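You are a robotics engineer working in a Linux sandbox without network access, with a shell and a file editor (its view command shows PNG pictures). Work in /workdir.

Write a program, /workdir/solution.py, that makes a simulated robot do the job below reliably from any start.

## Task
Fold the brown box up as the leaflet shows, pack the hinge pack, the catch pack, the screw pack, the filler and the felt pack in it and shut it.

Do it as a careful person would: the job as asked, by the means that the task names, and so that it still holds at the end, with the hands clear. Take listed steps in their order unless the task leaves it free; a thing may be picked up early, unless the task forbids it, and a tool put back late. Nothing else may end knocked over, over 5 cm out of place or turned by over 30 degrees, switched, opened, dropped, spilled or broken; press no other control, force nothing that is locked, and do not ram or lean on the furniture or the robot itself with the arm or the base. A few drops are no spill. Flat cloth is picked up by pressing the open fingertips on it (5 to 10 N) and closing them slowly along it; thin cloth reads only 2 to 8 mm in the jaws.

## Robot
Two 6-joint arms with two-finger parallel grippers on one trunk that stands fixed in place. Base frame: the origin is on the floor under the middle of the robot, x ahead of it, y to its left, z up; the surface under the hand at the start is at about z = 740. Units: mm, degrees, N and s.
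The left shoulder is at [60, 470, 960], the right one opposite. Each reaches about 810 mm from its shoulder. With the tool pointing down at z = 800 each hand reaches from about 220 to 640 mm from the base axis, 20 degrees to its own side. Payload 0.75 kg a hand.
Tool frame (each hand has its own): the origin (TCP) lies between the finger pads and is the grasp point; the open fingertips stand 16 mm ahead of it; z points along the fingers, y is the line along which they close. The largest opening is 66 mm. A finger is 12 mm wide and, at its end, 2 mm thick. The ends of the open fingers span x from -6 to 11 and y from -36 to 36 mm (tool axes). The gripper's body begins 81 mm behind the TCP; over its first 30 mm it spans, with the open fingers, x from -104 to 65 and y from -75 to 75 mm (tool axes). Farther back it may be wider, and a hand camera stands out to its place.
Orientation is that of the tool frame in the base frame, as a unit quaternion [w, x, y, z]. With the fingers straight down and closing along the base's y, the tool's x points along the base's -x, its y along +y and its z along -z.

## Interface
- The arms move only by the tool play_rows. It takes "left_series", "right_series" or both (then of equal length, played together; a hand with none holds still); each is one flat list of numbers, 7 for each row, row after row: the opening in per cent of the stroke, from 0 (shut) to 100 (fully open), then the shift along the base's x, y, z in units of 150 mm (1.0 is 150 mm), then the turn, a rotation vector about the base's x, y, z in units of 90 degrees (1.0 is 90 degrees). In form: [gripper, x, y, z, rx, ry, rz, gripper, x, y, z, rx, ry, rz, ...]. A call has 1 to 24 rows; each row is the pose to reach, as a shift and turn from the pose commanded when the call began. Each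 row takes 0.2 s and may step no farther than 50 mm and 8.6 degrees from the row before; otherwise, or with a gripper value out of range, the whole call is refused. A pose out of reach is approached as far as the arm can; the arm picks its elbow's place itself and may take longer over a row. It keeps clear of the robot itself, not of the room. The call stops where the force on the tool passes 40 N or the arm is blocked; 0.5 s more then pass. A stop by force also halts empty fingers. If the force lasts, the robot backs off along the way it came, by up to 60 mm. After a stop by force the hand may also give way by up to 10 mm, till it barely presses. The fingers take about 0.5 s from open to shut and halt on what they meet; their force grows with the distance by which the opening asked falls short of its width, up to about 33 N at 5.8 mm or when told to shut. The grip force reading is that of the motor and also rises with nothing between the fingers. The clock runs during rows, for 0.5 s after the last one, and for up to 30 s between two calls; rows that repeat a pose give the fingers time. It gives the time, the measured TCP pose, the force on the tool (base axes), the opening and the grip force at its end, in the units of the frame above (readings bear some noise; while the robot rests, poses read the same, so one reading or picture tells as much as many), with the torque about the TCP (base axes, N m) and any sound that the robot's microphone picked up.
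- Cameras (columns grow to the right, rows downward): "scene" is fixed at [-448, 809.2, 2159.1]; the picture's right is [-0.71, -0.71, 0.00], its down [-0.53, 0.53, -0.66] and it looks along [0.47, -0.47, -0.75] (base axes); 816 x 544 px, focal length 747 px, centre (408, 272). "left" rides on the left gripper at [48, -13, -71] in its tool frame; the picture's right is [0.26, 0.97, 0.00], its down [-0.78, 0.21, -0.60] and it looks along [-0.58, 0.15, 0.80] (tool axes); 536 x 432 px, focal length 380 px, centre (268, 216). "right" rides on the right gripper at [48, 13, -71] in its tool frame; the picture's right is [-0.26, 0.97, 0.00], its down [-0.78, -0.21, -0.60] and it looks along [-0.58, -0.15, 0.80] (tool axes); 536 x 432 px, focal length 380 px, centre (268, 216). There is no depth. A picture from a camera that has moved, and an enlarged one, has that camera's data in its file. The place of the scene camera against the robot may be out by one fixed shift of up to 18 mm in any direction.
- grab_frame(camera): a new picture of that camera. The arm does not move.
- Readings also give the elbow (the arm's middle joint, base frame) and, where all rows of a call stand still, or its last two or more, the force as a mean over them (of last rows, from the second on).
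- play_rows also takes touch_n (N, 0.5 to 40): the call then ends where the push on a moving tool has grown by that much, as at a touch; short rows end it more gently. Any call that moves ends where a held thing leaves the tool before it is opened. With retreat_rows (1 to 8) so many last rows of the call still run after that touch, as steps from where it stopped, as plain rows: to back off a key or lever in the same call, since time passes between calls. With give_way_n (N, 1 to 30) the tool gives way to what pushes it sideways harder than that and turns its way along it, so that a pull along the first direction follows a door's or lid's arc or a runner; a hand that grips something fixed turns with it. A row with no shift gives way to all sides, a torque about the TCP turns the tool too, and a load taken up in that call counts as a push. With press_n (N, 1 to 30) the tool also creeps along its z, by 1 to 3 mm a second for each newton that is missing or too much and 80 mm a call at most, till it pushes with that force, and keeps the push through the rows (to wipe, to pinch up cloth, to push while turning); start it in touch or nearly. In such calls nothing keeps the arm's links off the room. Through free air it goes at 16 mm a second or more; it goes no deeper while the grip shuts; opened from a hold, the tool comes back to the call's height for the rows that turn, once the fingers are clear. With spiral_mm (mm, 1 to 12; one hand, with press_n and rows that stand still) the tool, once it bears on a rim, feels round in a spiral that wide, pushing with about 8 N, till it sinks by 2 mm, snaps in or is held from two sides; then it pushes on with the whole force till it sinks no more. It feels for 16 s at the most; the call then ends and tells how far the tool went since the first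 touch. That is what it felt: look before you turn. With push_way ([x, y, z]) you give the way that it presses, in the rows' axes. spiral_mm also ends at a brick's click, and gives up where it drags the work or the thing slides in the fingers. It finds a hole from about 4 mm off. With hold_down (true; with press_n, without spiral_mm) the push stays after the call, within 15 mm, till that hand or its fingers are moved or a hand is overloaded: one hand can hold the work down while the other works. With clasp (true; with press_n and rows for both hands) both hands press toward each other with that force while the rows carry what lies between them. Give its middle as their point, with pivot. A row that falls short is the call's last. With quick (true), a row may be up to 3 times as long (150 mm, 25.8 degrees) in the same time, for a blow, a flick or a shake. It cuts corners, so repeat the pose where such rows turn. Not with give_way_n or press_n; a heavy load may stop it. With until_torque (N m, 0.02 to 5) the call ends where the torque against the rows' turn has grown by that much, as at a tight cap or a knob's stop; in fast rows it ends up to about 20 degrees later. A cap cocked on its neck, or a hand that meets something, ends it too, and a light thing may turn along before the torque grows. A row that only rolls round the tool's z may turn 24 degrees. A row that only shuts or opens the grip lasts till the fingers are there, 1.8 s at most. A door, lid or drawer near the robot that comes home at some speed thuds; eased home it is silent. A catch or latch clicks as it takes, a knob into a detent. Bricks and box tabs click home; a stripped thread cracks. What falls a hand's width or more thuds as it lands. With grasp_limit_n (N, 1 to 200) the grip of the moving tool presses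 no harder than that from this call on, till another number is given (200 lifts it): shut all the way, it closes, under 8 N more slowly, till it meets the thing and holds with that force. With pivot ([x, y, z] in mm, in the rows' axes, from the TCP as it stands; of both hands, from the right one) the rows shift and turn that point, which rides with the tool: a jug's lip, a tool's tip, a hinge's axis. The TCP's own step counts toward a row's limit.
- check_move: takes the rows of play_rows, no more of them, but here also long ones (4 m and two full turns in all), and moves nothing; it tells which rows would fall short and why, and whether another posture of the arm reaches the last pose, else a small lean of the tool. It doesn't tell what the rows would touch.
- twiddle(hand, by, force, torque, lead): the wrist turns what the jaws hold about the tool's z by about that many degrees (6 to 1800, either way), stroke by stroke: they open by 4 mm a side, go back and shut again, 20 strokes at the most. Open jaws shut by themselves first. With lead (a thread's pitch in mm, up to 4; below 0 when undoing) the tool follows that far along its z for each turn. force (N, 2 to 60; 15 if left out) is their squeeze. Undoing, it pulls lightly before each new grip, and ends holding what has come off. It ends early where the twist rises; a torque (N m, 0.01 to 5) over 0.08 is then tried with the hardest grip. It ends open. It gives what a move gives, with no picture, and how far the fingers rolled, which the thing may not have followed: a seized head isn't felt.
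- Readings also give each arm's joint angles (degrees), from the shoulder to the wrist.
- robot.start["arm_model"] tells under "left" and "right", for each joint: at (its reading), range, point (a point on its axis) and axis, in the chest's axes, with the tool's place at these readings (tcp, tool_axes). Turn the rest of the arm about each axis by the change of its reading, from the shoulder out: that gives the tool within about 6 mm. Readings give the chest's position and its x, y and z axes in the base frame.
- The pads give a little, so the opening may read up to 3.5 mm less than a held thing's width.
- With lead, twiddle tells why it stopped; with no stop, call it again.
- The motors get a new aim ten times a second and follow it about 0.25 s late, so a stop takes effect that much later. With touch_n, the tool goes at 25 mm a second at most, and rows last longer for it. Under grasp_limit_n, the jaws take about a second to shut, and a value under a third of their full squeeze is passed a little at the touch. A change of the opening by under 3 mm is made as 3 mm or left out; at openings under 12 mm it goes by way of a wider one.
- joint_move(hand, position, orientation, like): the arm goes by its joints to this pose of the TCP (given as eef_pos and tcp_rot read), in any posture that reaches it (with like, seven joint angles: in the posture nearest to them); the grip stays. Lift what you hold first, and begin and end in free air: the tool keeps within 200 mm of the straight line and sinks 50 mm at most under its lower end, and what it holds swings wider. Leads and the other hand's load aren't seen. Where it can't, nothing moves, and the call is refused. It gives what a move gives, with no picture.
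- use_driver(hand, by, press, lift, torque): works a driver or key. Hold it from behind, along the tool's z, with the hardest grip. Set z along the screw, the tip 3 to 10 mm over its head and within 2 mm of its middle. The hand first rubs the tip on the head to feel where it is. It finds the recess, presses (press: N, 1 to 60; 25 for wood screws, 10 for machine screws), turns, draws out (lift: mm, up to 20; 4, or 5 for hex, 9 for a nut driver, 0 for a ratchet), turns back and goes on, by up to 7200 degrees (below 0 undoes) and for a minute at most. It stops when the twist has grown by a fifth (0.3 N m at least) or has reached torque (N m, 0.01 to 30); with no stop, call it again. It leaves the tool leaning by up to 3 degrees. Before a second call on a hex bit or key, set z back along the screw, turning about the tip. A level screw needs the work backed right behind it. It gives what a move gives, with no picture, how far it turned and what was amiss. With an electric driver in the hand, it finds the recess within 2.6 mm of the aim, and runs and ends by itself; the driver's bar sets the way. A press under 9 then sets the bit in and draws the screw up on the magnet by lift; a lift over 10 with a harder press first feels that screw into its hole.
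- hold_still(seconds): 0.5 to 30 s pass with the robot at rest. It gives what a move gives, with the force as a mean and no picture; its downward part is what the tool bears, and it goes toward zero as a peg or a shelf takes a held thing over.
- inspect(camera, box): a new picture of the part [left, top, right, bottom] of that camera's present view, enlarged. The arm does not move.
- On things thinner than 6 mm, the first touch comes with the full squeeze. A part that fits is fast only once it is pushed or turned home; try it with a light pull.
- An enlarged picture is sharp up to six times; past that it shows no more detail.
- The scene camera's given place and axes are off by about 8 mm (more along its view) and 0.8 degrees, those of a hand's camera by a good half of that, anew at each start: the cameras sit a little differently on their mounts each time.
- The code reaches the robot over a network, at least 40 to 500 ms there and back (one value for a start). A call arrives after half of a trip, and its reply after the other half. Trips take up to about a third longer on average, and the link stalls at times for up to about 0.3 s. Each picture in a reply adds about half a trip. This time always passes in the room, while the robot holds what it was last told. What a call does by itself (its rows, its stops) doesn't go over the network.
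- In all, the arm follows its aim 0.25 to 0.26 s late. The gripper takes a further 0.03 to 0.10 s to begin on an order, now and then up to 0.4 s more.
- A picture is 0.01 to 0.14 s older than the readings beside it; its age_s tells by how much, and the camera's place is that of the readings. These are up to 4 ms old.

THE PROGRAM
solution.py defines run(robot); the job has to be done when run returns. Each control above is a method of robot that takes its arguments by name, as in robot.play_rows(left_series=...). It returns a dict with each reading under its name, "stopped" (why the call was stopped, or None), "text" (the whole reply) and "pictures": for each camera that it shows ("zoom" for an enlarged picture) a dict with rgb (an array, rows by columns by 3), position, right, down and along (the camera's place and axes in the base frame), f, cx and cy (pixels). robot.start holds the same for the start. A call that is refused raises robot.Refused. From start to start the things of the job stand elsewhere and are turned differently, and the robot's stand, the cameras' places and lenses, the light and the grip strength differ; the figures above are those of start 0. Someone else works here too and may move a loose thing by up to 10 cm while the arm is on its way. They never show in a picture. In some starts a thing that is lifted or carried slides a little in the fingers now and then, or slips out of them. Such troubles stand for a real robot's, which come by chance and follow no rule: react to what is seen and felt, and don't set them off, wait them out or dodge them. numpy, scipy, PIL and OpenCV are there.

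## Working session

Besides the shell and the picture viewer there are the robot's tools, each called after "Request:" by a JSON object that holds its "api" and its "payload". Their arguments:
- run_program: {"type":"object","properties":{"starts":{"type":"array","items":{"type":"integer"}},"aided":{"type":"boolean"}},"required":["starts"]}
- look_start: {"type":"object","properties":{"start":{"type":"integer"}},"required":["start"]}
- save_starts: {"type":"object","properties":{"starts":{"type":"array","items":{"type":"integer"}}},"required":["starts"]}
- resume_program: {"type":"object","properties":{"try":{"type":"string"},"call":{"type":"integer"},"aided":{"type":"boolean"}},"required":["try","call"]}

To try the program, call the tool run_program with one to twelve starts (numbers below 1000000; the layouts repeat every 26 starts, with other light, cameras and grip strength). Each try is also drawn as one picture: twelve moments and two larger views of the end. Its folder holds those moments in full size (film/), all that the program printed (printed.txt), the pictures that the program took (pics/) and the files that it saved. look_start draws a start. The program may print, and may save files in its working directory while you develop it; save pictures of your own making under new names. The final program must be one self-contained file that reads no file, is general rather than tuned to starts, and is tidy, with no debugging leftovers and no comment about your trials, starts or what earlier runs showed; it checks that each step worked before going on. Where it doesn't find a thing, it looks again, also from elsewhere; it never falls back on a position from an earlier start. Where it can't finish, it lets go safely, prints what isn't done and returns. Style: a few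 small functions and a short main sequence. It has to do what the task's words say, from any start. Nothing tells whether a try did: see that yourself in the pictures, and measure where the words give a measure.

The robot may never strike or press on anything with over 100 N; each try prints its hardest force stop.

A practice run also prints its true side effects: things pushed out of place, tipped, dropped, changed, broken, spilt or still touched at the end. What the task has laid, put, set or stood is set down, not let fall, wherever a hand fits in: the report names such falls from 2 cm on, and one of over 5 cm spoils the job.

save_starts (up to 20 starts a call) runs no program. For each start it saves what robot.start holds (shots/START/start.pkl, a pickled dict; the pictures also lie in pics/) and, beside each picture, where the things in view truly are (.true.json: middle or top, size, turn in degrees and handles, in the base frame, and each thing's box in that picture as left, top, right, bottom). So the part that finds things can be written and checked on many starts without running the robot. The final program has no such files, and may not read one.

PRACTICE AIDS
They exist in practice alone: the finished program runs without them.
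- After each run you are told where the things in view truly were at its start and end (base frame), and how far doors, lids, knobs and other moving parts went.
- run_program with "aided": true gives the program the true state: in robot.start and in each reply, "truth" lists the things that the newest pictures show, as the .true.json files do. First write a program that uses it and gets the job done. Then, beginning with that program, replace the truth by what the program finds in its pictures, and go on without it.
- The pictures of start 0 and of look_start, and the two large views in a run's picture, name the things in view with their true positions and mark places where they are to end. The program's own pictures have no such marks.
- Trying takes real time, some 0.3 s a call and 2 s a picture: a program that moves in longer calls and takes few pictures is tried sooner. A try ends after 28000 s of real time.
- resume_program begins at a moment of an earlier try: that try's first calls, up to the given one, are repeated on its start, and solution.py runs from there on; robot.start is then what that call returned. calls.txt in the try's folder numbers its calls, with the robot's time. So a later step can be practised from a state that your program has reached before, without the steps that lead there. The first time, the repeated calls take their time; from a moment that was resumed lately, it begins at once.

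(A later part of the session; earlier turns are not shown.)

```bash
cd /workdir/src; cat f_tray.py g_lid.py
```

```text
# ---------------------------------------------------------------- steps 2 to 5: the tray

def slide(cell, x, y):
    """Press on both ends of the flat blank and push it until it lies square at this place."""
    along_flap = np.clip(420 - cell.place((0, -364, 0))[0], -20, 25)
    spots = {"left": ((0, 180), tool(-85, 22)), "right": ((along_flap, -364), tool(60, -15))}

    def both(height, **more):
        return {hand: cell.at((*spot, height), R, lowest(R), **more) for hand, (spot, R) in spots.items()}

    cell.move(free=True, **{hand: [both(110, gap=0)[hand], both(12)[hand]] for hand in SIDE})
    cell.move(8, **{hand: [way, Way(force=-15 * UP)] for hand, way in both(3).items()})
    for _ in shifting(cell, x, y):
        cell.move(10, **{hand: [way] for hand, way in both(3).items()})
        for hand in SIDE: say(cell, hand, 'slid')  #dev
        cell.bear(13, *SIDE, urge=0.5, rounds=1)
    cell.bear(13, *SIDE, urge=0.6, rounds=5)
    cell.rise(110, *SIDE)


def fold_side(cell, s):
    """Step 2: one hand holds the base while the other bends a side wall so far over that it springs back upright."""
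    hand, t = ("left", 1) if s < 0 else ("right", -1)
    R, holder = (tool(-90, 28), tool(80, 42)) if s < 0 else (tool(90, 42), tool(-85, 42))
    edge = Edge(cell, hand, ("side", s), 25 if s < 0 else -50, 53.5, R)
    spot = (20, 0) if s < 0 else (-5, -20)
    cell.move(**{hand: [edge.at(0, 6, 8, -120)], OTHER[hand]: [cell.at((*spot, 130), holder)]})
    hold(cell, OTHER[hand], *spot, holder, 24)
    crease_up(edge)
    cell.rise(10, OTHER[hand])
    hold(cell, OTHER[hand], -20 * s, -40 * t, holder, 21, 20)
    edge.crease[1] = 45 * t
    edge.bend_over(150, 11, 14)
    cell.rise(110, OTHER[hand])


def on_side(s, height, y, inward=0, angle=85):
    """A point on a side wall that stands almost upright."""
    R, shift = panel_frame(("side", s), {("side", s): angle})
    return R @ [s * (101.5 + height), y, inward] + shift


def fold_ear(cell, s, t):
    """Step 3: one hand pinches the side wall while the other's shut fingers sweep its ear round."""
    hand = "left" if t > 0 else "right"
    other, holder = OTHER[hand], spin([0, 5 * s, 0]) @ tool(90 * t, 41)

    def sweep(angle, radius=42, height=36):
        c, n = cos_sin(angle)
        y = 98.2 + radius * c + 1.5 * n + 6 * np.clip(4 * n, -1, 1)
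        inward = radius * n - 1.5 * c - 9 * np.clip(4 * c, -1, 1)
        return cell.at(on_side(s, height, t * y, inward), tool(-90 * t, 28), gap=0)

    cell.move(free=True, **{other: [cell.at(on_side(s, 90, -50 * t), holder, gap=33)], hand: [sweep(-50, 56, 90)]})
    cell.move(15, free=True, **{other: [cell.at(on_side(s, 34, -20 * t), holder)], hand: [sweep(-50, 56)]})
    cell.settle(*SIDE, within=1.5)
    cell.move(**{other: [Way(gap=0)] * 3 + [Way(force=-8 * UP)]})
    say(cell, other, 'pinched')  #dev
    check_grip(cell, other, 0.5, 6, "the side wall")
    cell.move(8, **{hand: [sweep(a, np.interp(a, (-30, 15, 45), (54, 46, 42))) for a in np.linspace(-30, 154, 13)]})
    cell.wait(8)
    say(cell, hand, 'held')  #dev
    cell.move(10, **{hand: [sweep(a) for a in (130, 110, 90, 72)]})
    cell.move(**{other: [cell.at(on_side(s, 34, -20 * t, 0, 90), tool(90 * t, 41), force=(0, 0, 0))] * 2})
    cell.move(**{other: [Way(gap=33)] * 2})
    cell.rise(60, *SIDE)


def tilted(angle):
    """Fingers that close along y and lean toward +y."""
    return spin([angle, 0, 0]) @ tool(0, 0)


def pry_front(cell):
    """Lift the long front strip by its edge, far enough for a gap to stay under it."""
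    edge = Edge(cell, "left", "front", 0, 111, tool(0, 0))
    edge.come_down(10, 90)
    edge.pry(3.5, [(2, 10, 0, 22), (4.5, 12, 0, 20), (8, 18, 0, 16)])
    edge.drop(8, 25)
    edge.pry(3.5, [(2, 28, 0, 15), (4.5, 30, 0, 11), (10, 33, -1, 7), (16, 38, -2, 5), (24, 44, -4, 3),
                   (33, 48, -7, 1), (45, 50, -12, 0), (60, 50, -18, 0), (75, 45, -20, 0)])
    edge.move([edge.at(a, 45, radius) for a, radius in ((60, -20), (45, -18), (30, -10), (15, 12))], 12)
    cell.move(left=[cell.at((0, 245, 60), tilted(-45)), Way(gap=0), Way()])


def raise_front(cell):
    """Go under the raised front wall with shut fingers and push it upright."""
    cell.move(8, left=[cell.at(point, tilted(-42)) for point in ((0, 226, 22), (0, 222, 8), (0, 200, 7))])
    say(cell, 'left', 'under')  #dev
    spots = [outside("inner", 0, 188, {"front": angle}, 1) for angle in np.linspace(12, 90, 8)]
    cell.against("left", [cell.at(point, tilted(-42), force=2.5 * inward) for point, inward in spots], 12)
    say(cell, 'left', 'front')  #dev


def raise_curled_front(cell):
    """Push a front wall that has sprung back from the roll upright, with one finger above its inner wall."""
    def at(y, z):
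        return cell.at((0, y, z), tilted(-35), (4, 31, 16), 60)

    cell.move(free=True, left=[at(200, 110), at(200, 33)])
    cell.against("left", [at(103, 33)], 8)
    say(cell, 'left', 'front again')  #dev


def roll_front(cell, start):
    """Roll the inner wall over the ears, until the left hand stands astride both walls."""
    def push_over(angle):
        """The leading fingertip on the inner wall, and the other finger clear of the front wall's top."""
        lean = np.interp(angle, (15, 60, 90, 120), (42, 25, 15, 0))
        gap = np.interp(angle, (10, 30, 60, 90), (0, 22, 54, 46))
        spot = np.interp(angle, (30, 90, 150), (188, 195, 208))
        top, (c, s) = min(90, 0.75 * angle), cos_sin(angle)
        point = outside("inner", 0, spot, {"front": 90, "top": top, "inner": angle - top})[0]
        force = (0, -max(7 * c, 0) - 3 * (angle < 100), -7 * s)
        return cell.at(point, tilted(-lean), (4, -gap / 2 - 1, 16), gap, force)

    for angles in np.arange(start + 5, 151, 5).reshape(-1, 5):
        cell.angles.update(front=50, top=0.4 * angles[0], inner=0.25 * angles[0])  # how it rests if let go here
        cell.against("left", [push_over(a) for a in angles], 8)
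        say(cell, 'left', f'roll {angles[-1]}')  #dev


def close_roll(cell, height, gap):
    """Pinch the foot of both walls. The tabs rub on the base, so the pinch twists to lift the inner wall."""
    cell.move(left=[Way(gap=gap)] * 2)
    for push in (3, 7, 11, 15):
        cell.against("left", [on_front(cell, height, -3, force=-push * UP), Way()], 6)
        say(cell, 'left', 'low')  #dev
        if cell.where("left")[2] < height + 2:
            break
    cell.move(left=[Way(force=(0, 0, 0))])
    cell.move(left=[Way(gap=0)] * 6)
    say(cell, 'left', 'closed')  #dev
    for tilt in (2, 7, 12, 17):
        if cell.opening("left") > 11:
            cell.move(left=[on_front(cell, height, tilt)] * 3)
            say(cell, 'left', f'twist {tilt}')  #dev
    cell.move(left=[on_front(cell, height)] * 3)
    say(cell, 'left', 'upright')  #dev
    return cell.opening("left") < 11


def press_harder(cell, most, until_click=False):
    """Raise the right hand's downward push step by step."""
    arm = cell.arms["right"]
    while cell.pressing("right") < most and arm.aim.force[2] > -47 and not (until_click and cell.clicked):
        cell.move(right=[Way(force=arm.aim.force - 4 * UP)] * 2)
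        say(cell, 'right', f'pressed {-arm.aim.force[2]:.0f}')  #dev


def press_tabs(cell):
    """Press the roll down beside the left hand's pinch until the tabs click, then on until its top lies flat."""
    def at(x, y, z, **more):
        return cell.at((x, y, z), tool(20, 43, -90), **more)

    cell.move(limit=13, left=[Way(force=-4 * UP)] * 3)
    cell.rise(110, "right")
    cell.move(right=[at(-84, -20, 120)])
    cell.move(free=True, right=[at(-89, 80, 100), at(-74, 97, 68)])
    cell.settle("right")
    cell.move(4, right=[at(-74, 97, 58, force=-3 * UP), Way(force=-20 * UP)])
    press_harder(cell, 32, until_click=True)
    for gap in (0, 20):
        cell.move(limit=200, left=[Way(gap=gap)] * 4)
        say(cell, 'left', 'squeezed')  #dev
    press_harder(cell, 28)
    cell.wait(8)
    cell.move(left=[Way(gap=0)] * 4)
    say(cell, 'left', 'squeezed')  #dev
    cell.move(4, right=[Way(force=(0, 0, 0)), at(-78, 97, 68)])
    cell.move(right=[Way(gap=14)] * 3 + [at(-105, 85, 95), at(-80, -60, 130)])
    release(cell, "left")


def fold_front(cell):
    """Steps 4 and 5: stand the front wall up, roll it over the ears and click its tabs home."""
    cell.clicked &= cell.angles["front"] > 75
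    if cell.clicked:
        return
    cell.move(left=[cell.at((0, 190, 125), tool(0, 0))], right=[cell.at((0, -45, 120), tool(80, 35))])
    hold(cell, "right", 0, -45, tool(80, 35), 22)
    if cell.angles["top"] + cell.angles["inner"] < 50:
        pry_front(cell)
        raise_front(cell)
        roll_front(cell, 0)
    else:
        raise_curled_front(cell)
        roll_front(cell, 100)
    if not any(close_roll(cell, height, gap) for height, gap in ((10, 44), (8, 36), (7, 36), (7, 30))):
        raise Trouble("the roll does not close")
    check_grip(cell, "left", 7, 11, "the rolled wall")
    press_tabs(cell)
    if FAKE: cell.clicked = True  #dev
    if not cell.clicked:
        raise Trouble("the tabs did not click")
# ---------------------------------------------------------------- steps 6 to 8: the lid

def behind(angle, radius):
    """A point at this angle above the table and this distance from the back wall's crease."""
    c, s = cos_sin(angle)
    return np.array([0, -101.5 - radius * c, 1.5 + radius * s])


def flatten_lid(cell):
    """Press the lid on the table until its creases let it lie there."""
    cell.move(right=[cell.at((0, -330, 190), tool(0, 0))])
    hold(cell, "right", 0, -190, tool(0, 0), 10, 130)
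    cell.wait(8)
    cell.rise(120, "right")
    say(cell, 'right', 'rest')  #dev


def raise_lid(cell):
    """Step 6: stand the back wall and the lid up, then lay them back to work on the lid's wings and flap."""
    def by_flap(angle, pull=0, gap=0, radius=282):
        force = pull * (behind(angle, 1) - behind(angle, 0))
        return cell.at(behind(angle, radius), tilted(np.clip(80 - angle, 8, 62)), (4, 0, 0), gap, force)

    if cell.angles["back"] + cell.angles["lid"] > 5:
        flatten_lid(cell)
    pinch_front(cell)
    cell.move(8, left=[on_front(cell, tilt=9)], right=[by_flap(25, 0, 66, 350), by_flap(11, 0, 66, 335)])
    say(cell, 'left', 'tilted')  #dev
    cell.move(10, free=True, right=[by_flap(11, 0, 66, 280), by_flap(14, 0, 66, 280)])
    cell.move(right=[Way(gap=0)] * 3)
    say(cell, 'right', 'flap')  #dev
    check_grip(cell, "right", 0.5, 8, "the lid's flap")
    release(cell, "left")
    hold(cell, "left", 0, -25, tool(-90, 42), 19)
    for a, pull in ((17, 5), (17, 10), (22, 10), (28, 10), (35, 10), (45, 8), (55, 8), (70, 6), (80, 6), (90, 6)):
        cell.against("right", [by_flap(a, pull)], 15)
        say(cell, 'right', f'up {a}')  #dev
    check_grip(cell, "right", 0.5, 8, "the lid's flap")
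    for a in (70, 55, 40, 25, 15, 12):
        cell.against("right", [by_flap(a, 6)], 20)
        say(cell, 'right', f'down {a}')  #dev
    cell.against("right", [by_flap(12)])
    cell.move(right=[Way(gap=50)] * 3)
    cell.move(12, right=[by_flap(15, 0, 50), by_flap(18, 0, 50, 335)])
    say(cell, 'right', 'laid')  #dev
    cell.rise(70, "right")
    flatten_lid(cell)
    cell.rise(100, "left")


def fold_wing(cell, s):
    """Step 7: bend a wing so far over that it springs back to lean a little inward."""
    edge = Edge(cell, "right", ("wing", s), -262, 45, tool(90, 28 if s < 0 else 42))
    cell.move(right=[edge.at(0, 6, 8, -120)], left=[cell.at((0, -150, 130), tool(-90, 42))])
    hold(cell, "left", -25 * s, -235, tool(-90, 42), 24, 130)
    crease_up(edge)
    edge.bend_over(160, 6, 12)
    cell.rise(120, "left")


def fold_flap(cell):
    """Step 7: crease the flap, which is bent the rest of the way as the lid comes down."""
    edge = Edge(cell, "right", "flap", -15, 45.2, tool(0, 25))
    cell.move(right=[edge.at(0, 6, 8, -120)], left=[cell.at((0, -150, 130), tool(-90, 42))])
    hold(cell, "left", 5, -255, tool(-90, 45), 24, 130)
    crease_up(edge)
    edge.bend_over(105, 5, 4)
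    cell.rise(120, "left")


def swing_lid_up(cell):
    """Get under the lid and push it up, while the left hand keeps the box from sliding."""
    def under(angle, radius, lean):
        return cell.at(behind(angle, radius), tilted(lean), gap=0)

    def backstop(y, z, **more):
        return cell.at((0, y, z), tilted(-55), **more)

    flat = cell.angles["back"] + cell.angles["lid"] < 14
    cell.move(right=[under(35, 345, 55), under(20, 350, 60), under(7.5, 310, 63)])
    if flat:
        pinch_front(cell)
        cell.move(8, left=[on_front(cell, tilt=10)])
    say(cell, 'left', 'tilted')  #dev
    cell.move(10, right=[under(9.5, 230, 63), under(20, 230, 72)])
    say(cell, 'right', 'under')  #dev
    if flat:
        cell.move(8, left=[on_front(cell)])
        release(cell, "left", 30, 52)
    else:
        cell.move(left=[backstop(190, 110)])
    cell.move(12, left=[backstop(130, 75), backstop(118, 46, gap=0), backstop(104, 46)])
    say(cell, 'left', 'backstop')  #dev
    for stroke in ((20, 230, 72), (35, 228, 72), (50, 222, 72), (65, 210, 70), (72, 165, 65), (72, 112, 62)):
        cell.move(12, right=[under(*stroke)])
        say(cell, 'right', 'stroke')  #dev


def on_hinge(cell, lid, back=89, push=0):
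    """The right hand astride the lid's crease: the upper fingertip on the lid, the lower behind the back wall."""
    point = outside("lid", 0, -211, {"back": back, "lid": lid})[0]
    lean = min(np.degrees(np.arccos((point[1] + 105) / 66)), 62)
    return cell.at(point, tilted(lean), (4, 34, 16), 66, (0, push, 0))


def tip_lid_over(cell):
    """Stand the back wall against the ears and bend the lid forward over the tray."""
    for lid, back in ((0, 72), (0, 72), (0, 85), (15, 89), (30, 89)):
        cell.move(6, right=[on_hinge(cell, lid, back)])
        say(cell, 'right', 'astride')  #dev
    cell.angles.update(back=70, lid=50)  # how it rests if let go from here on
    for lid in (40, 50, 58, 65):
        cell.move(6, right=[on_hinge(cell, lid, push=3)])
        say(cell, 'right', f'astride {lid}')  #dev


def tuck_flap(cell):
    """Bend the flap in behind the front wall as the lid comes down, and press the lid home."""
    def corner(lid, lean, gap=45, down=0, push=0, inset=43):
        """The left hand astride the flap's crease: one fingertip on the lid, the other in front of the flap."""
        point = outside("lid", 0, inset - 347.8, {"back": 89, "lid": lid})[0]
        return cell.at(point, tilted(-lean), (4, -gap / 2 - 1, 16), gap, (0, -push, -down))

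    cell.move(12, free=True, left=[cell.at((0, 150, 46), tilted(-55)), cell.at((0, 150, 180), tilted(-25), gap=45),
                                   corner(48, 0, inset=12)])
    say(cell, 'left', 'over', (4, -23.5, 16))  #dev
    cell.move(6, left=[corner(66, 0, down=1, inset=30)])
    say(cell, 'left', 'on lid', (4, -23.5, 16))  #dev
    for lid, lean, inset, push in ((67, 5, 35, 3), (68, 8, 40, 5), (69, 11, 45, 7), (75, 16, 45, 7), (82, 22, 44, 7)):
        cell.move(4, left=[corner(lid, lean, 45, 2, push, inset)], right=[on_hinge(cell, 65, push=push)])
        say(cell, 'left', f'flap {lid}', (4, -23.5, 16))  #dev
    cell.move(6, left=[corner(82, 12, 45, 2)] + [corner(82, 5, 66, 2)] * 2, right=[on_hinge(cell, 65, push=1)])
    say(cell, 'left', 'let go', (4, -34, 16))  #dev
    cell.move(5, left=[corner(91, 5, 66, 5)])
    cell.wait(10)
    say(cell, 'left', 'home', (4, -34, 16))  #dev


def shut(cell):
    """Step 8: swing the lid over, with its wings and its flap inside the walls."""
    swing_lid_up(cell)
    tip_lid_over(cell)
    tuck_flap(cell)
    cell.move(8, right=[Way(force=(0, 0, 0)), cell.at((0, -110, 100), tilted(30))])
    cell.rise(60, "left")
    say(cell, 'left', 'off')  #dev
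    cell.rise(100, "left", "right")


def press_rim(cell):
    """Press the top of the rolled wall flat again, as handling the box works it up a little."""
    hold(cell, "left", 0, 100, tool(-90, 0), 26, over=130, level=57)
    cell.wait(8)
    cell.rise(80, "left")
```

```bash
cd /workdir/src; cat h_packs.py i_main.py dev.py t9.py mk.sh fk.sh sum.sh
```

```text
# ---------------------------------------------------------------- the things to pack

# Lookouts (x, y, height, heading, lean) that together show each hand's side of the table.
SCANS = [(380, 340, 330, 0, -20), (300, 340, 330, 60, -20), (460, 520, 330, 60, -20), (340, 280, 330, 0, -20),
         (380, 460, 330, 0, -20), (470, 400, 300, 0, 0), (400, 190, 260, 90, -15)]


def grip(pose, R, height=0, gap=None):
    """The fingertips beside a thing, or this high over that place."""
    return Way(np.array([*pose[:2], TABLE + 7 + height]) - R @ TIP, R, gap, np.zeros(3))


def hover(pose, R):
    """From here the hand's camera sees the place to grip."""
    return Way(grip(pose, R).p + R @ (44, 0, -110), R, 66, np.zeros(3))


def hand_for(pose):
    return "left" if pose[1] > 0 else "right"


def in_reach(hand, way):
    """Whether a pose lies well within an arm's reach, with its wrist bent."""
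    q = inverse(hand, way.p, way.R, (0, 0, 90, 0, 70, 0))
    return q is not None and q[2] > 40 and q[4] > 14 and (np.abs(q - LIMITS.T) > 5).all()


def way_to_grip(name, pose):
    """The lean and orientation of the best grip on a pack, if any; far off or by the leaflet the hand leans."""
    hand, wanted = hand_for(pose), 30 if pose[0] > 530 and abs(pose[1]) < 400 else 0
    headings = range(0, 360, 15) if name == "filler" else (pose[2], pose[2] + 180)
    options = []
    for heading, askew, lean, tilt in product(headings, (0, -12, 12, -24, 24), (0, 15, 25, 35), (0, -8, 8)):
        twist = abs(wrap(heading - SIDE[hand] * (30 - wanted)))
        options.append((abs(lean - wanted) + 2 * abs(askew) + 3 * abs(tilt) + twist / 10, heading + askew, lean, tilt))
    for _, heading, lean, tilt in sorted(options):
        R = rz(heading) @ spin([tilt, 0, 0]) @ tool(0, lean)
        if in_reach(hand, grip(pose, R)) and in_reach(hand, hover(pose, R)):
            return lean, R
    return None, None


def scan(cell, names):
    """Look over the table from one place after another until these packs have been seen."""
    missing = set(names)
    for where in SCANS:
        cell.move(45, **{hand: [lookout(hand, *where)] for hand in SIDE})
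        for view in [picture(cell, hand) for hand in SIDE]:
            for name, pose in spot_packs(view).items():
                if name in missing:
                    cell.packs[name] = pose
                    missing.remove(name)
                    seen_pack(cell, name)  #dev
        if not missing:
            return
    raise Trouble("not to be found: " + ", ".join(sorted(missing)))


def draw_near(cell, hand, pose):
    """Press on a pack that lies too far off for a grip, and draw it toward the shoulder."""
    def over(back, height):
        """Shut fingers that lean outward no more than they must."""
        ways = [grip(pose[:2] - back * outward, tool(heading, lean), height, 0) for lean in range(15, 50, 2)]
        return next((way for way in ways if in_reach(hand, way)), ways[-1])._replace(force=None)

    outward = unit(pose[:2] - shoulder(hand)[:2])
    heading = np.degrees(np.arctan2(outward[1], outward[0]))
    cell.move(free=True, **{hand: [over(100, 110), over(9, 34)]})
    for back in (9, 15, 32, 56, 80):
        cell.move(8, **{hand: [over(back, 16)]})
        cell.bear(11, hand)
        say(cell, hand, 'drawn')  #dev
    cell.rise(100, hand)


def close_in(cell, name):
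    """Hover over a pack until it is seen to lie where it was thought to; give the hand, its lean and orientation."""
    for _ in range(6):
        pose = cell.packs[name]
        hand, (lean, R) = hand_for(pose), way_to_grip(name, pose)
        if R is None:
            draw_near(cell, hand, pose)
            scan(cell, [name])
            continue
        cell.move(40, **{hand: [hover(pose, R)]})
        found = spot_packs(picture(cell, hand))
        if name in found:
            cell.packs[name] = found[name]
            seen_pack(cell, name)  #dev
        else:
            scan(cell, [name])
        now = cell.packs[name]
        if np.linalg.norm(now[:2] - pose[:2]) < 12 and (name == "filler" or abs(wrap(now[2] - pose[2], 180)) < 6):
            return hand, lean, R
    raise Trouble(f"the {name} does not lie still")


def carry(cell, hand, name, R, goal, goal_R, height):
    """Pick a pack up and set it down elsewhere."""
    pose, width = cell.packs[name], PACKS[name].size[1]
    cell.move(free=True, **{hand: [hover(pose, R), grip(pose, R, 40), grip(pose, R, 22)]})
    cell.settle(hand, within=1.5)
    cell.move(10, free=True, **{hand: [grip(pose, R)]})
    for step, ways in ((24, [Way(gap=0)] * 5), (15, [grip(pose, R, height)]), (24, [grip(goal, goal_R, height)]),
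                       (15, [grip(goal, goal_R, 26)]), (8, [grip(goal, goal_R, goal[2] - 1.5)])):
        cell.move(step, free=step > 8, limit=18, **{hand: ways})
        say(cell, hand, 'carry ' + name, truth=False)  #dev
        check_grip(cell, hand, width - 7, width + 4, "the " + name)
    cell.move(limit=200, **{hand: [Way(gap=width + 7)] * 4})
    cell.rise(75, hand)
    cell.packs[name] = np.array([*goal[:2], rotvec(goal_R @ R.T)[2] + pose[2]])


def handy(name, pose):
    """Whether a pack lies clear of the folding and can be gripped from straight above."""
    return (pose[1] > 340 or pose[1] < -452) and np.linalg.norm(pose[:2] - shoulder(hand_for(pose))[:2]) < 560


def set_aside(cell, name):
    """Move a pack to a free place on its own side of the table."""
    def merit(spot):
        return min(np.linalg.norm(others - spot, axis=1).min(), 95) - abs(spot[0] - 450) / 50 - abs(spot[1]) / 20

    hand, lean, R = close_in(cell, name)
    others = np.array([pose[:2] for other, pose in cell.packs.items() if other != name])
    last_x, rows = (560, (380, 410)) if hand == "left" else (600, (-480, -510))
    spots = product(range(345, last_x + 1, 5), rows)
    carry(cell, hand, name, R, (*max(spots, key=merit), 0), tool(80 * SIDE[hand], lean), 34)


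def contents(cell):
    """How many pixels of the last look show something other than card inside the tray."""
    if FAKE: return 1000 * sum(np.abs(pose[:2] - cell.centre[:2]).max() < 80 for pose in cell.packs.values())  #dev
    tray = cell.place(list(product((-90, 90), (-90, 90), (3, 23))))
    return sum(np.count_nonzero(view.cover([tray]) & view.free & (view.bright > 70) & ~grow(view.card, 2))
               for view in cell.views)


def pack(cell, name):
    """Set a pack down on its spot in the tray."""
    hand, lean, R = close_in(cell, name)
    x, y, heading = PACKS[name].spot
    goal = cell.place((x, -SIDE[hand] * y, 3)) - TABLE * UP
    carry(cell, hand, name, R, goal, tool(cell.yaw + SIDE[hand] * heading, lean), 66)
# ---------------------------------------------------------------- the job

def let_go(cell):
    """Open the fingers and lift both hands away from wherever they are."""
    for wider, height in ((14, 0), (14, 12), (66, 6), (66, 90)):
        for arm in cell.arms.values():
            arm.take_over(cell.reading)
        ways = {hand: [Way(arm.aim.p + height * UP, gap=min(cell.opening(hand) + wider, 66)), Way()]
                for hand, arm in cell.arms.items()}
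        with suppress(Trouble):
            cell.move(12, limit=200, **ways)
    with suppress(Trouble):
        withdraw(cell)
    for hand in SIDE:
        cell.jump(hand, lookout(hand))


def try_to(cell, what, action, *arguments):
    """Do a step and tell whether it ran through; where it does not, let go."""
    log(REC.i, 'STEP', what)  #dev
    try:
        action(cell, *arguments)
        return True
    except (Trouble, cell.robot.Refused) as trouble:
        print(f"While trying to {what}: {trouble}")
        log(REC.i, 'TROUBLE', what, trouble)  #dev
        let_go(cell)
        return False


def bring(cell, x, y):
    """Move the box until it is seen to stand square at this place."""
    for slack in (1, 1, 1, 1, 1.2, 1.4, 1.6, 1.8, 2, 2.3, 2.6):
        if (np.abs([*cell.centre[:2] - (x, y), cell.yaw]) < np.multiply(slack, (5, 12, 3))).all():
            return
        try_to(cell, "move the box", drag if cell.clicked else slide, x, y)
        look(cell, {})
    raise Trouble("could not move the box")


def places(y, *xs):
    """Places of the box for one try after another, as a pad that slips in one posture may bite in the next."""
    return [(xs[k // 2 % len(xs)], y) for k in range(8)]


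def fold(cell, what, tries, expected, least, action, *arguments):
    """Try a fold once for each place of the box (None: as it lies), until its creases are seen to sum to least."""
    for place in tries:
        if place:
            bring(cell, *place)
        worked = try_to(cell, what, action, *arguments)
        look(cell, expected if worked else {name: cell.angles[name] for name in expected})
        if worked and sum(cell.angles[name] for name in expected) >= least:
            return
    raise Trouble(f"could not {what}")


def make_room(cell):
    """Find the packs, and move those aside that would be in the way of the folding."""
    scan(cell, PACKS)
    for name in sorted(PACKS, key=lambda name: cell.packs[name][0]):
        what = f"move the {name} aside"
        if not handy(name, cell.packs[name]) and not any(try_to(cell, what, set_aside, name) for _ in range(4)):
            raise Trouble(f"could not {what}")
    look(cell, {})


def fold_tray(cell):
    fold(cell, "fold the far side", places(-5, 406, 398), {("side", 1): 88}, 78, fold_side, 1)
    fold(cell, "fold the near side", places(-5, 414, 427, 406), {("side", -1): 88}, 78, fold_side, -1)
    for s, t in ((1, -1), (-1, -1), (-1, 1), (1, 1)):
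        fold(cell, "fold an ear", [(413, -5)] * 5, {("ear", s, t): 88}, 55, fold_ear, s, t)
    cell.clicked = False
    rolled = {"front": 90, "top": 90, "inner": 90}
    fold(cell, "roll the front wall", [(413, -5)] + [None] * 4, rolled, 200, fold_front)


def fold_lid(cell):
    fold(cell, "raise the lid", [(400, 10)] * 4, {"back": 0, "lid": 0}, 0, raise_lid)
    fold(cell, "fold the near wing", places(145, 404, 417, 395), {("wing", -1): 98}, 84, fold_wing, -1)
    fold(cell, "fold the far wing", places(145, 398, 403), {("wing", 1): 98}, 84, fold_wing, 1)
    fold(cell, "fold the flap", places(145, 398, 408), {"flap": 60}, 44, fold_flap)


def pack_the_box(cell):
    bring(cell, 390, 0)
    for name in PACKS:
        before = contents(cell)
        for _ in range(4):
            try_to(cell, f"pack the {name}", pack, name)
            look(cell, {})
            log('contents', contents(cell) - before)  #dev
            if contents(cell) > before + 500:
                break
        else:
            raise Trouble(f"could not pack the {name}")


def shut_the_box(cell):
    closed = {"back": 90, "lid": 90, "flap": 90}
    fold(cell, "shut the box", [(390, 0)] + [None] * 3, closed, 262, shut)
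    fold(cell, "press the rim flat", [None] * 2, closed, 262, press_rim)


def run(robot):
    robot = Rec(robot, *RESUME)  #dev
    cell = Cell(robot)
    stages = [make_room, fold_tray, fold_lid, pack_the_box, shut_the_box]
    try:
        survey(cell)
        if abs(wrap(cell.yaw)) > 90:
            cell = Cell(Mirror(robot, cell.reading))
            survey(cell)
        while stages:
            stages[0](cell)
            stages.pop(0)
    except (Trouble, robot.Refused) as trouble:
        with suppress(Trouble, robot.Refused):
            let_go(cell)
        print(f"Stopped: {trouble}. Not done: " + ", ".join(stage.__name__.replace("_", " ") for stage in stages))
        log('STOPPED', trouble)  #dev
import pickle  #dev
np.set_printoptions(suppress=True, precision=1, linewidth=200)  #dev
FAKE = None; RESUME = (); FITS = []  #dev
NAMES = {'front wall': 'front', 'wall top': 'top', 'inner wall': 'inner', 'back wall': 'back', 'lid': 'lid', 'lid flap': 'flap', **{f'{w} side': ('side', s) for w, s in (('left', 1), ('right', -1))}, **{f'{w} lid wing': ('wing', s) for w, s in (('left', 1), ('right', -1))}, **{f'{w} {e} ear': ('ear', s, t) for w, s in (('left', 1), ('right', -1)) for e, t in (('front', 1), ('back', -1))}}  #dev
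def log(*a):
    with open('log.txt', 'a') as f: print(*a, file=f)
def odd(r):
    o = [l for l in r['text'].split('\n') if not l.startswith(('stops so', 'clock', 'left_', 'right_', 'chest', 'left joints', 'right joints'))]
    if o or r['stopped']: log('ODD', r['clock'], o)
REC = None
def things(cell): return {t['name']: t for t in REC and REC.truth or []}
def short(k): return k if isinstance(k, str) else k[0] + ''.join('+-'[v < 0] for v in k[1:])
def state(cell):
    T = things(cell); b = T.get('brown box', {})
    return f"{b.get('centre', [0, 0])[:2]} {b.get('yaw')} t{b.get('tilt')} " + ' '.join(f"{short(NAMES[n[10:]])}={t['now']:.0f}" for n, t in T.items() if abs(t.get('now', 0)) > .5)
def say(cell, hand, tag='', tip=(4, 0, 16), truth=True):
    A = cell.arms[hand]; p, R = A.pose(cell.reading); B = rz(cell.yaw)
    log(REC.i, tag, hand[0], 'tip', cell.where(hand, tip), 'err', (p + R @ tip - A.aim.p - A.aim.R @ tip) @ B, 'F', (np.array(cell.reading[hand + '_ft_force']) @ B).round(), 'op', cell.reading[hand + '_opening'], cell.reading[hand + '_finger_force'], state(cell) if truth else '')
def seen(cell, u):
    log(REC.i, 'LOOK', round(cell.reading['clock']), round(u, 2), cell.centre[:2], round(cell.yaw, 1), ' '.join(f'{short(k)}={a:.0f}' for k, a in cell.angles.items() if abs(a) > 4), '| true', state(cell))
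def seen_pack(cell, name):
    t = things(cell).get(name, {}); log(REC.i, 'pack', name, cell.packs[name], t.get('centre'), t.get('yaw'), t.get('tilt'))
def zoom(cell, p, size=150):
    if FAKE or isinstance(cell.robot, Mirror): return
    c = cell.robot.grab_frame(camera='scene')['pictures']['scene'] if not hasattr(cell, 'sc') else cell.sc
    cell.sc = c; d = cell.place(p) - c['position']; z = d @ c['along']; x = c['cx'] + c['f'] * (d @ c['right']) / z; y = c['cy'] + c['f'] * (d @ c['down']) / z; w = size * c['f'] / z
    cell.robot.inspect(camera='scene', box=[int(v) for v in (max(0, x - 1.5 * w), max(0, y - w), min(816, x + 1.5 * w), min(544, y + w))])
class Rec:
    """Records every call; answers the first n calls from an earlier record when resuming."""
    def __init__(s, robot, old=None, n=0):
        global REC; REC = s
        s.robot = robot; s.Refused = robot.Refused; s.start = robot.start; s.old = []; s.i = 0; s.out = open('rec.pkl', 'wb')
        if old and not FAKE:
            with open(f'/workdir/runs/{old}/rec.pkl', 'rb') as f: s.start = pickle.load(f); s.old = [pickle.load(f) for _ in range(n)]
        s.truth = s.start.get('truth'); pickle.dump(s.start, s.out)
    def __getattr__(s, name):
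        def call(**kw):
            if s.i < len(s.old):
                n, k, r = s.old[s.i]
                if n != name or repr(k)[:2000] != repr(kw)[:2000]: log('REPLAY DIFFERS', s.i + 1, n, name)
                if s.i == len(s.old) - 1: log('RESUMED')
            else:
                try: r = getattr(s.robot, name)(**kw)
                except s.Refused as e: r = str(e)
            s.i += 1; pickle.dump((name, kw, r), s.out); s.out.flush()
            if isinstance(r, str): raise s.Refused(r)
            s.truth = r.get('truth') or s.truth
            return r
        return call
LAYOUTS = {0: [432.0, -39.0], 1: [407.0, 13.0], 2: [468.0, 38.0], 3: [443.0, 4.0], 4: [494.0, 23.0], 5: [412.0, 92.0], 6: [421.0, -54.0], 7: [386.0, 116.0], 8: [468.0, 31.0], 9: [398.0, 173.0], 10: [443.0, -11.0], 11: [449.0, -15.0], 12: [363.0, -31.0], 13: [448.0, 103.0], 14: [422.0, 117.0], 15: [371.0, -41.0], 16: [412.0, 122.0], 17: [394.0, 137.0], 18: [457.0, 59.0], 19: [424.0, 56.0]}
# layout: faults as (function on the stack, the how-manieth move in it)
FAULTS = {0: [('tuck_flap', 5)], 1: [('swing_lid_up', 17)], 2: [('tuck_flap', 1)], 4: [('outside', 0)], 5: [('tuck_flap', 8)], 9: [('outside', 0)],
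          11: [('raise_lid', 21), ('tip_lid_over', 5)], 15: [('press_tabs', 5), ('tuck_flap', 4)], 16: [('roll_front', 3)], 17: [('raise_lid', 16)], 18: [('close_roll', 2)]}
import inspect
run0, move0, tuck0 = run, Cell.move, tuck_flap
def run(robot):
    c = next(t for t in robot.start['truth'] if t['name'] == 'brown box')['centre'][:2]
    n = min(LAYOUTS, key=lambda n: np.hypot(*np.subtract(LAYOUTS[n], c)))
    global ARMED; ARMED = dict(FAULTS.get(n, [])); log('layout', n, ARMED)
    run0(robot)
def move(cell, *a, **k):
    S = [f.function for f in inspect.stack(0)]
    for f in set(S):
        if f in ARMED and not {'bear', 'settle'} & set(S):
            ARMED[f] -= 1
            if ARMED[f] == 0: del ARMED[f]; log(REC.i, 'INJECT', f, state(cell)); raise Trouble('injected')
    move0(cell, *a, **k)
Cell.move = move
def tuck_flap(cell):
    if 'outside' not in ARMED: return tuck0(cell)
    del ARMED['outside']; log(REC.i, 'INJECT flap outside')
    def corner(lid, lean, gap=45, down=0, push=0, inset=43):
        point = outside("lid", 0, inset - 347.8, {"back": 89, "lid": lid})[0]
        return cell.at(point, tilted(-lean), (4, -gap / 2 - 1, 16), gap, (0, -push, -down))
    cell.move(12, free=True, left=[cell.at((0, 150, 46), tilted(-55)), cell.at((0, 150, 180), tilted(-25), gap=45), corner(48, 0, inset=12)])
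    cell.move(6, left=[corner(66, 0, down=1, inset=30)])
    cell.move(6, left=[corner(82, 5, 66, 2)] * 2, right=[on_hinge(cell, 65, push=1)])
    say(cell, 'left', 'let go', (4, -34, 16))
    cell.move(5, left=[corner(91, 5, 66, 5)])
    cell.wait(10)
    say(cell, 'left', 'home', (4, -34, 16))
#!/bin/bash
cd /workdir/src; for f in "$@"; do cat $f.py; echo; echo; done > ../solution.py
#!/bin/bash
# fk.sh "starts" functions... : dry runs on two cores, short output
cd /workdir/src; S=$1; shift
echo $S | tr ' ' '\n' | xargs -P2 -I{} sh -c "python3 fake.py {} $* 2>&1 | grep -v settle | cut -c1-160 | awk 'NR<=4 || /fake ok|Stopped|While|Error/' | paste -sd' ' | sed 's/^/{}: /; s/make_room:[0-9]*\///g'"
#!/bin/bash
# sum.sh run : steps that were repeated, troubles, final angles
cd /workdir/runs; for d in $1_start*; do echo "${d#*_}: $(grep ' STEP ' $d/log.txt | cut -d' ' -f3- | grep -v -E 'aside|move the box' | sort | uniq -c | awk '($1>1 && $0!~/an ear/) || $1>4' | tr -s ' ' | tr '\n' ';') moves $(grep -c 'STEP move the box' $d/log.txt) | $(grep -E 'TROUBLE|STOPPED' $d/log.txt | sed -E 's/stopped in row [0-9]+ //; s/the force on the tool passed its limit/force/; s/\(the readings.*//; s/; the commanded.*//' | cut -c1-90 | tr '\n' ';') | $(grep contents $d/log.txt | cut -d' ' -f2 | tr '\n' ' ')| $(grep LOOK $d/log.txt | tail -1 | sed -E 's/.*\| true//; s/.* t[0-9]+ //')"; done
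```

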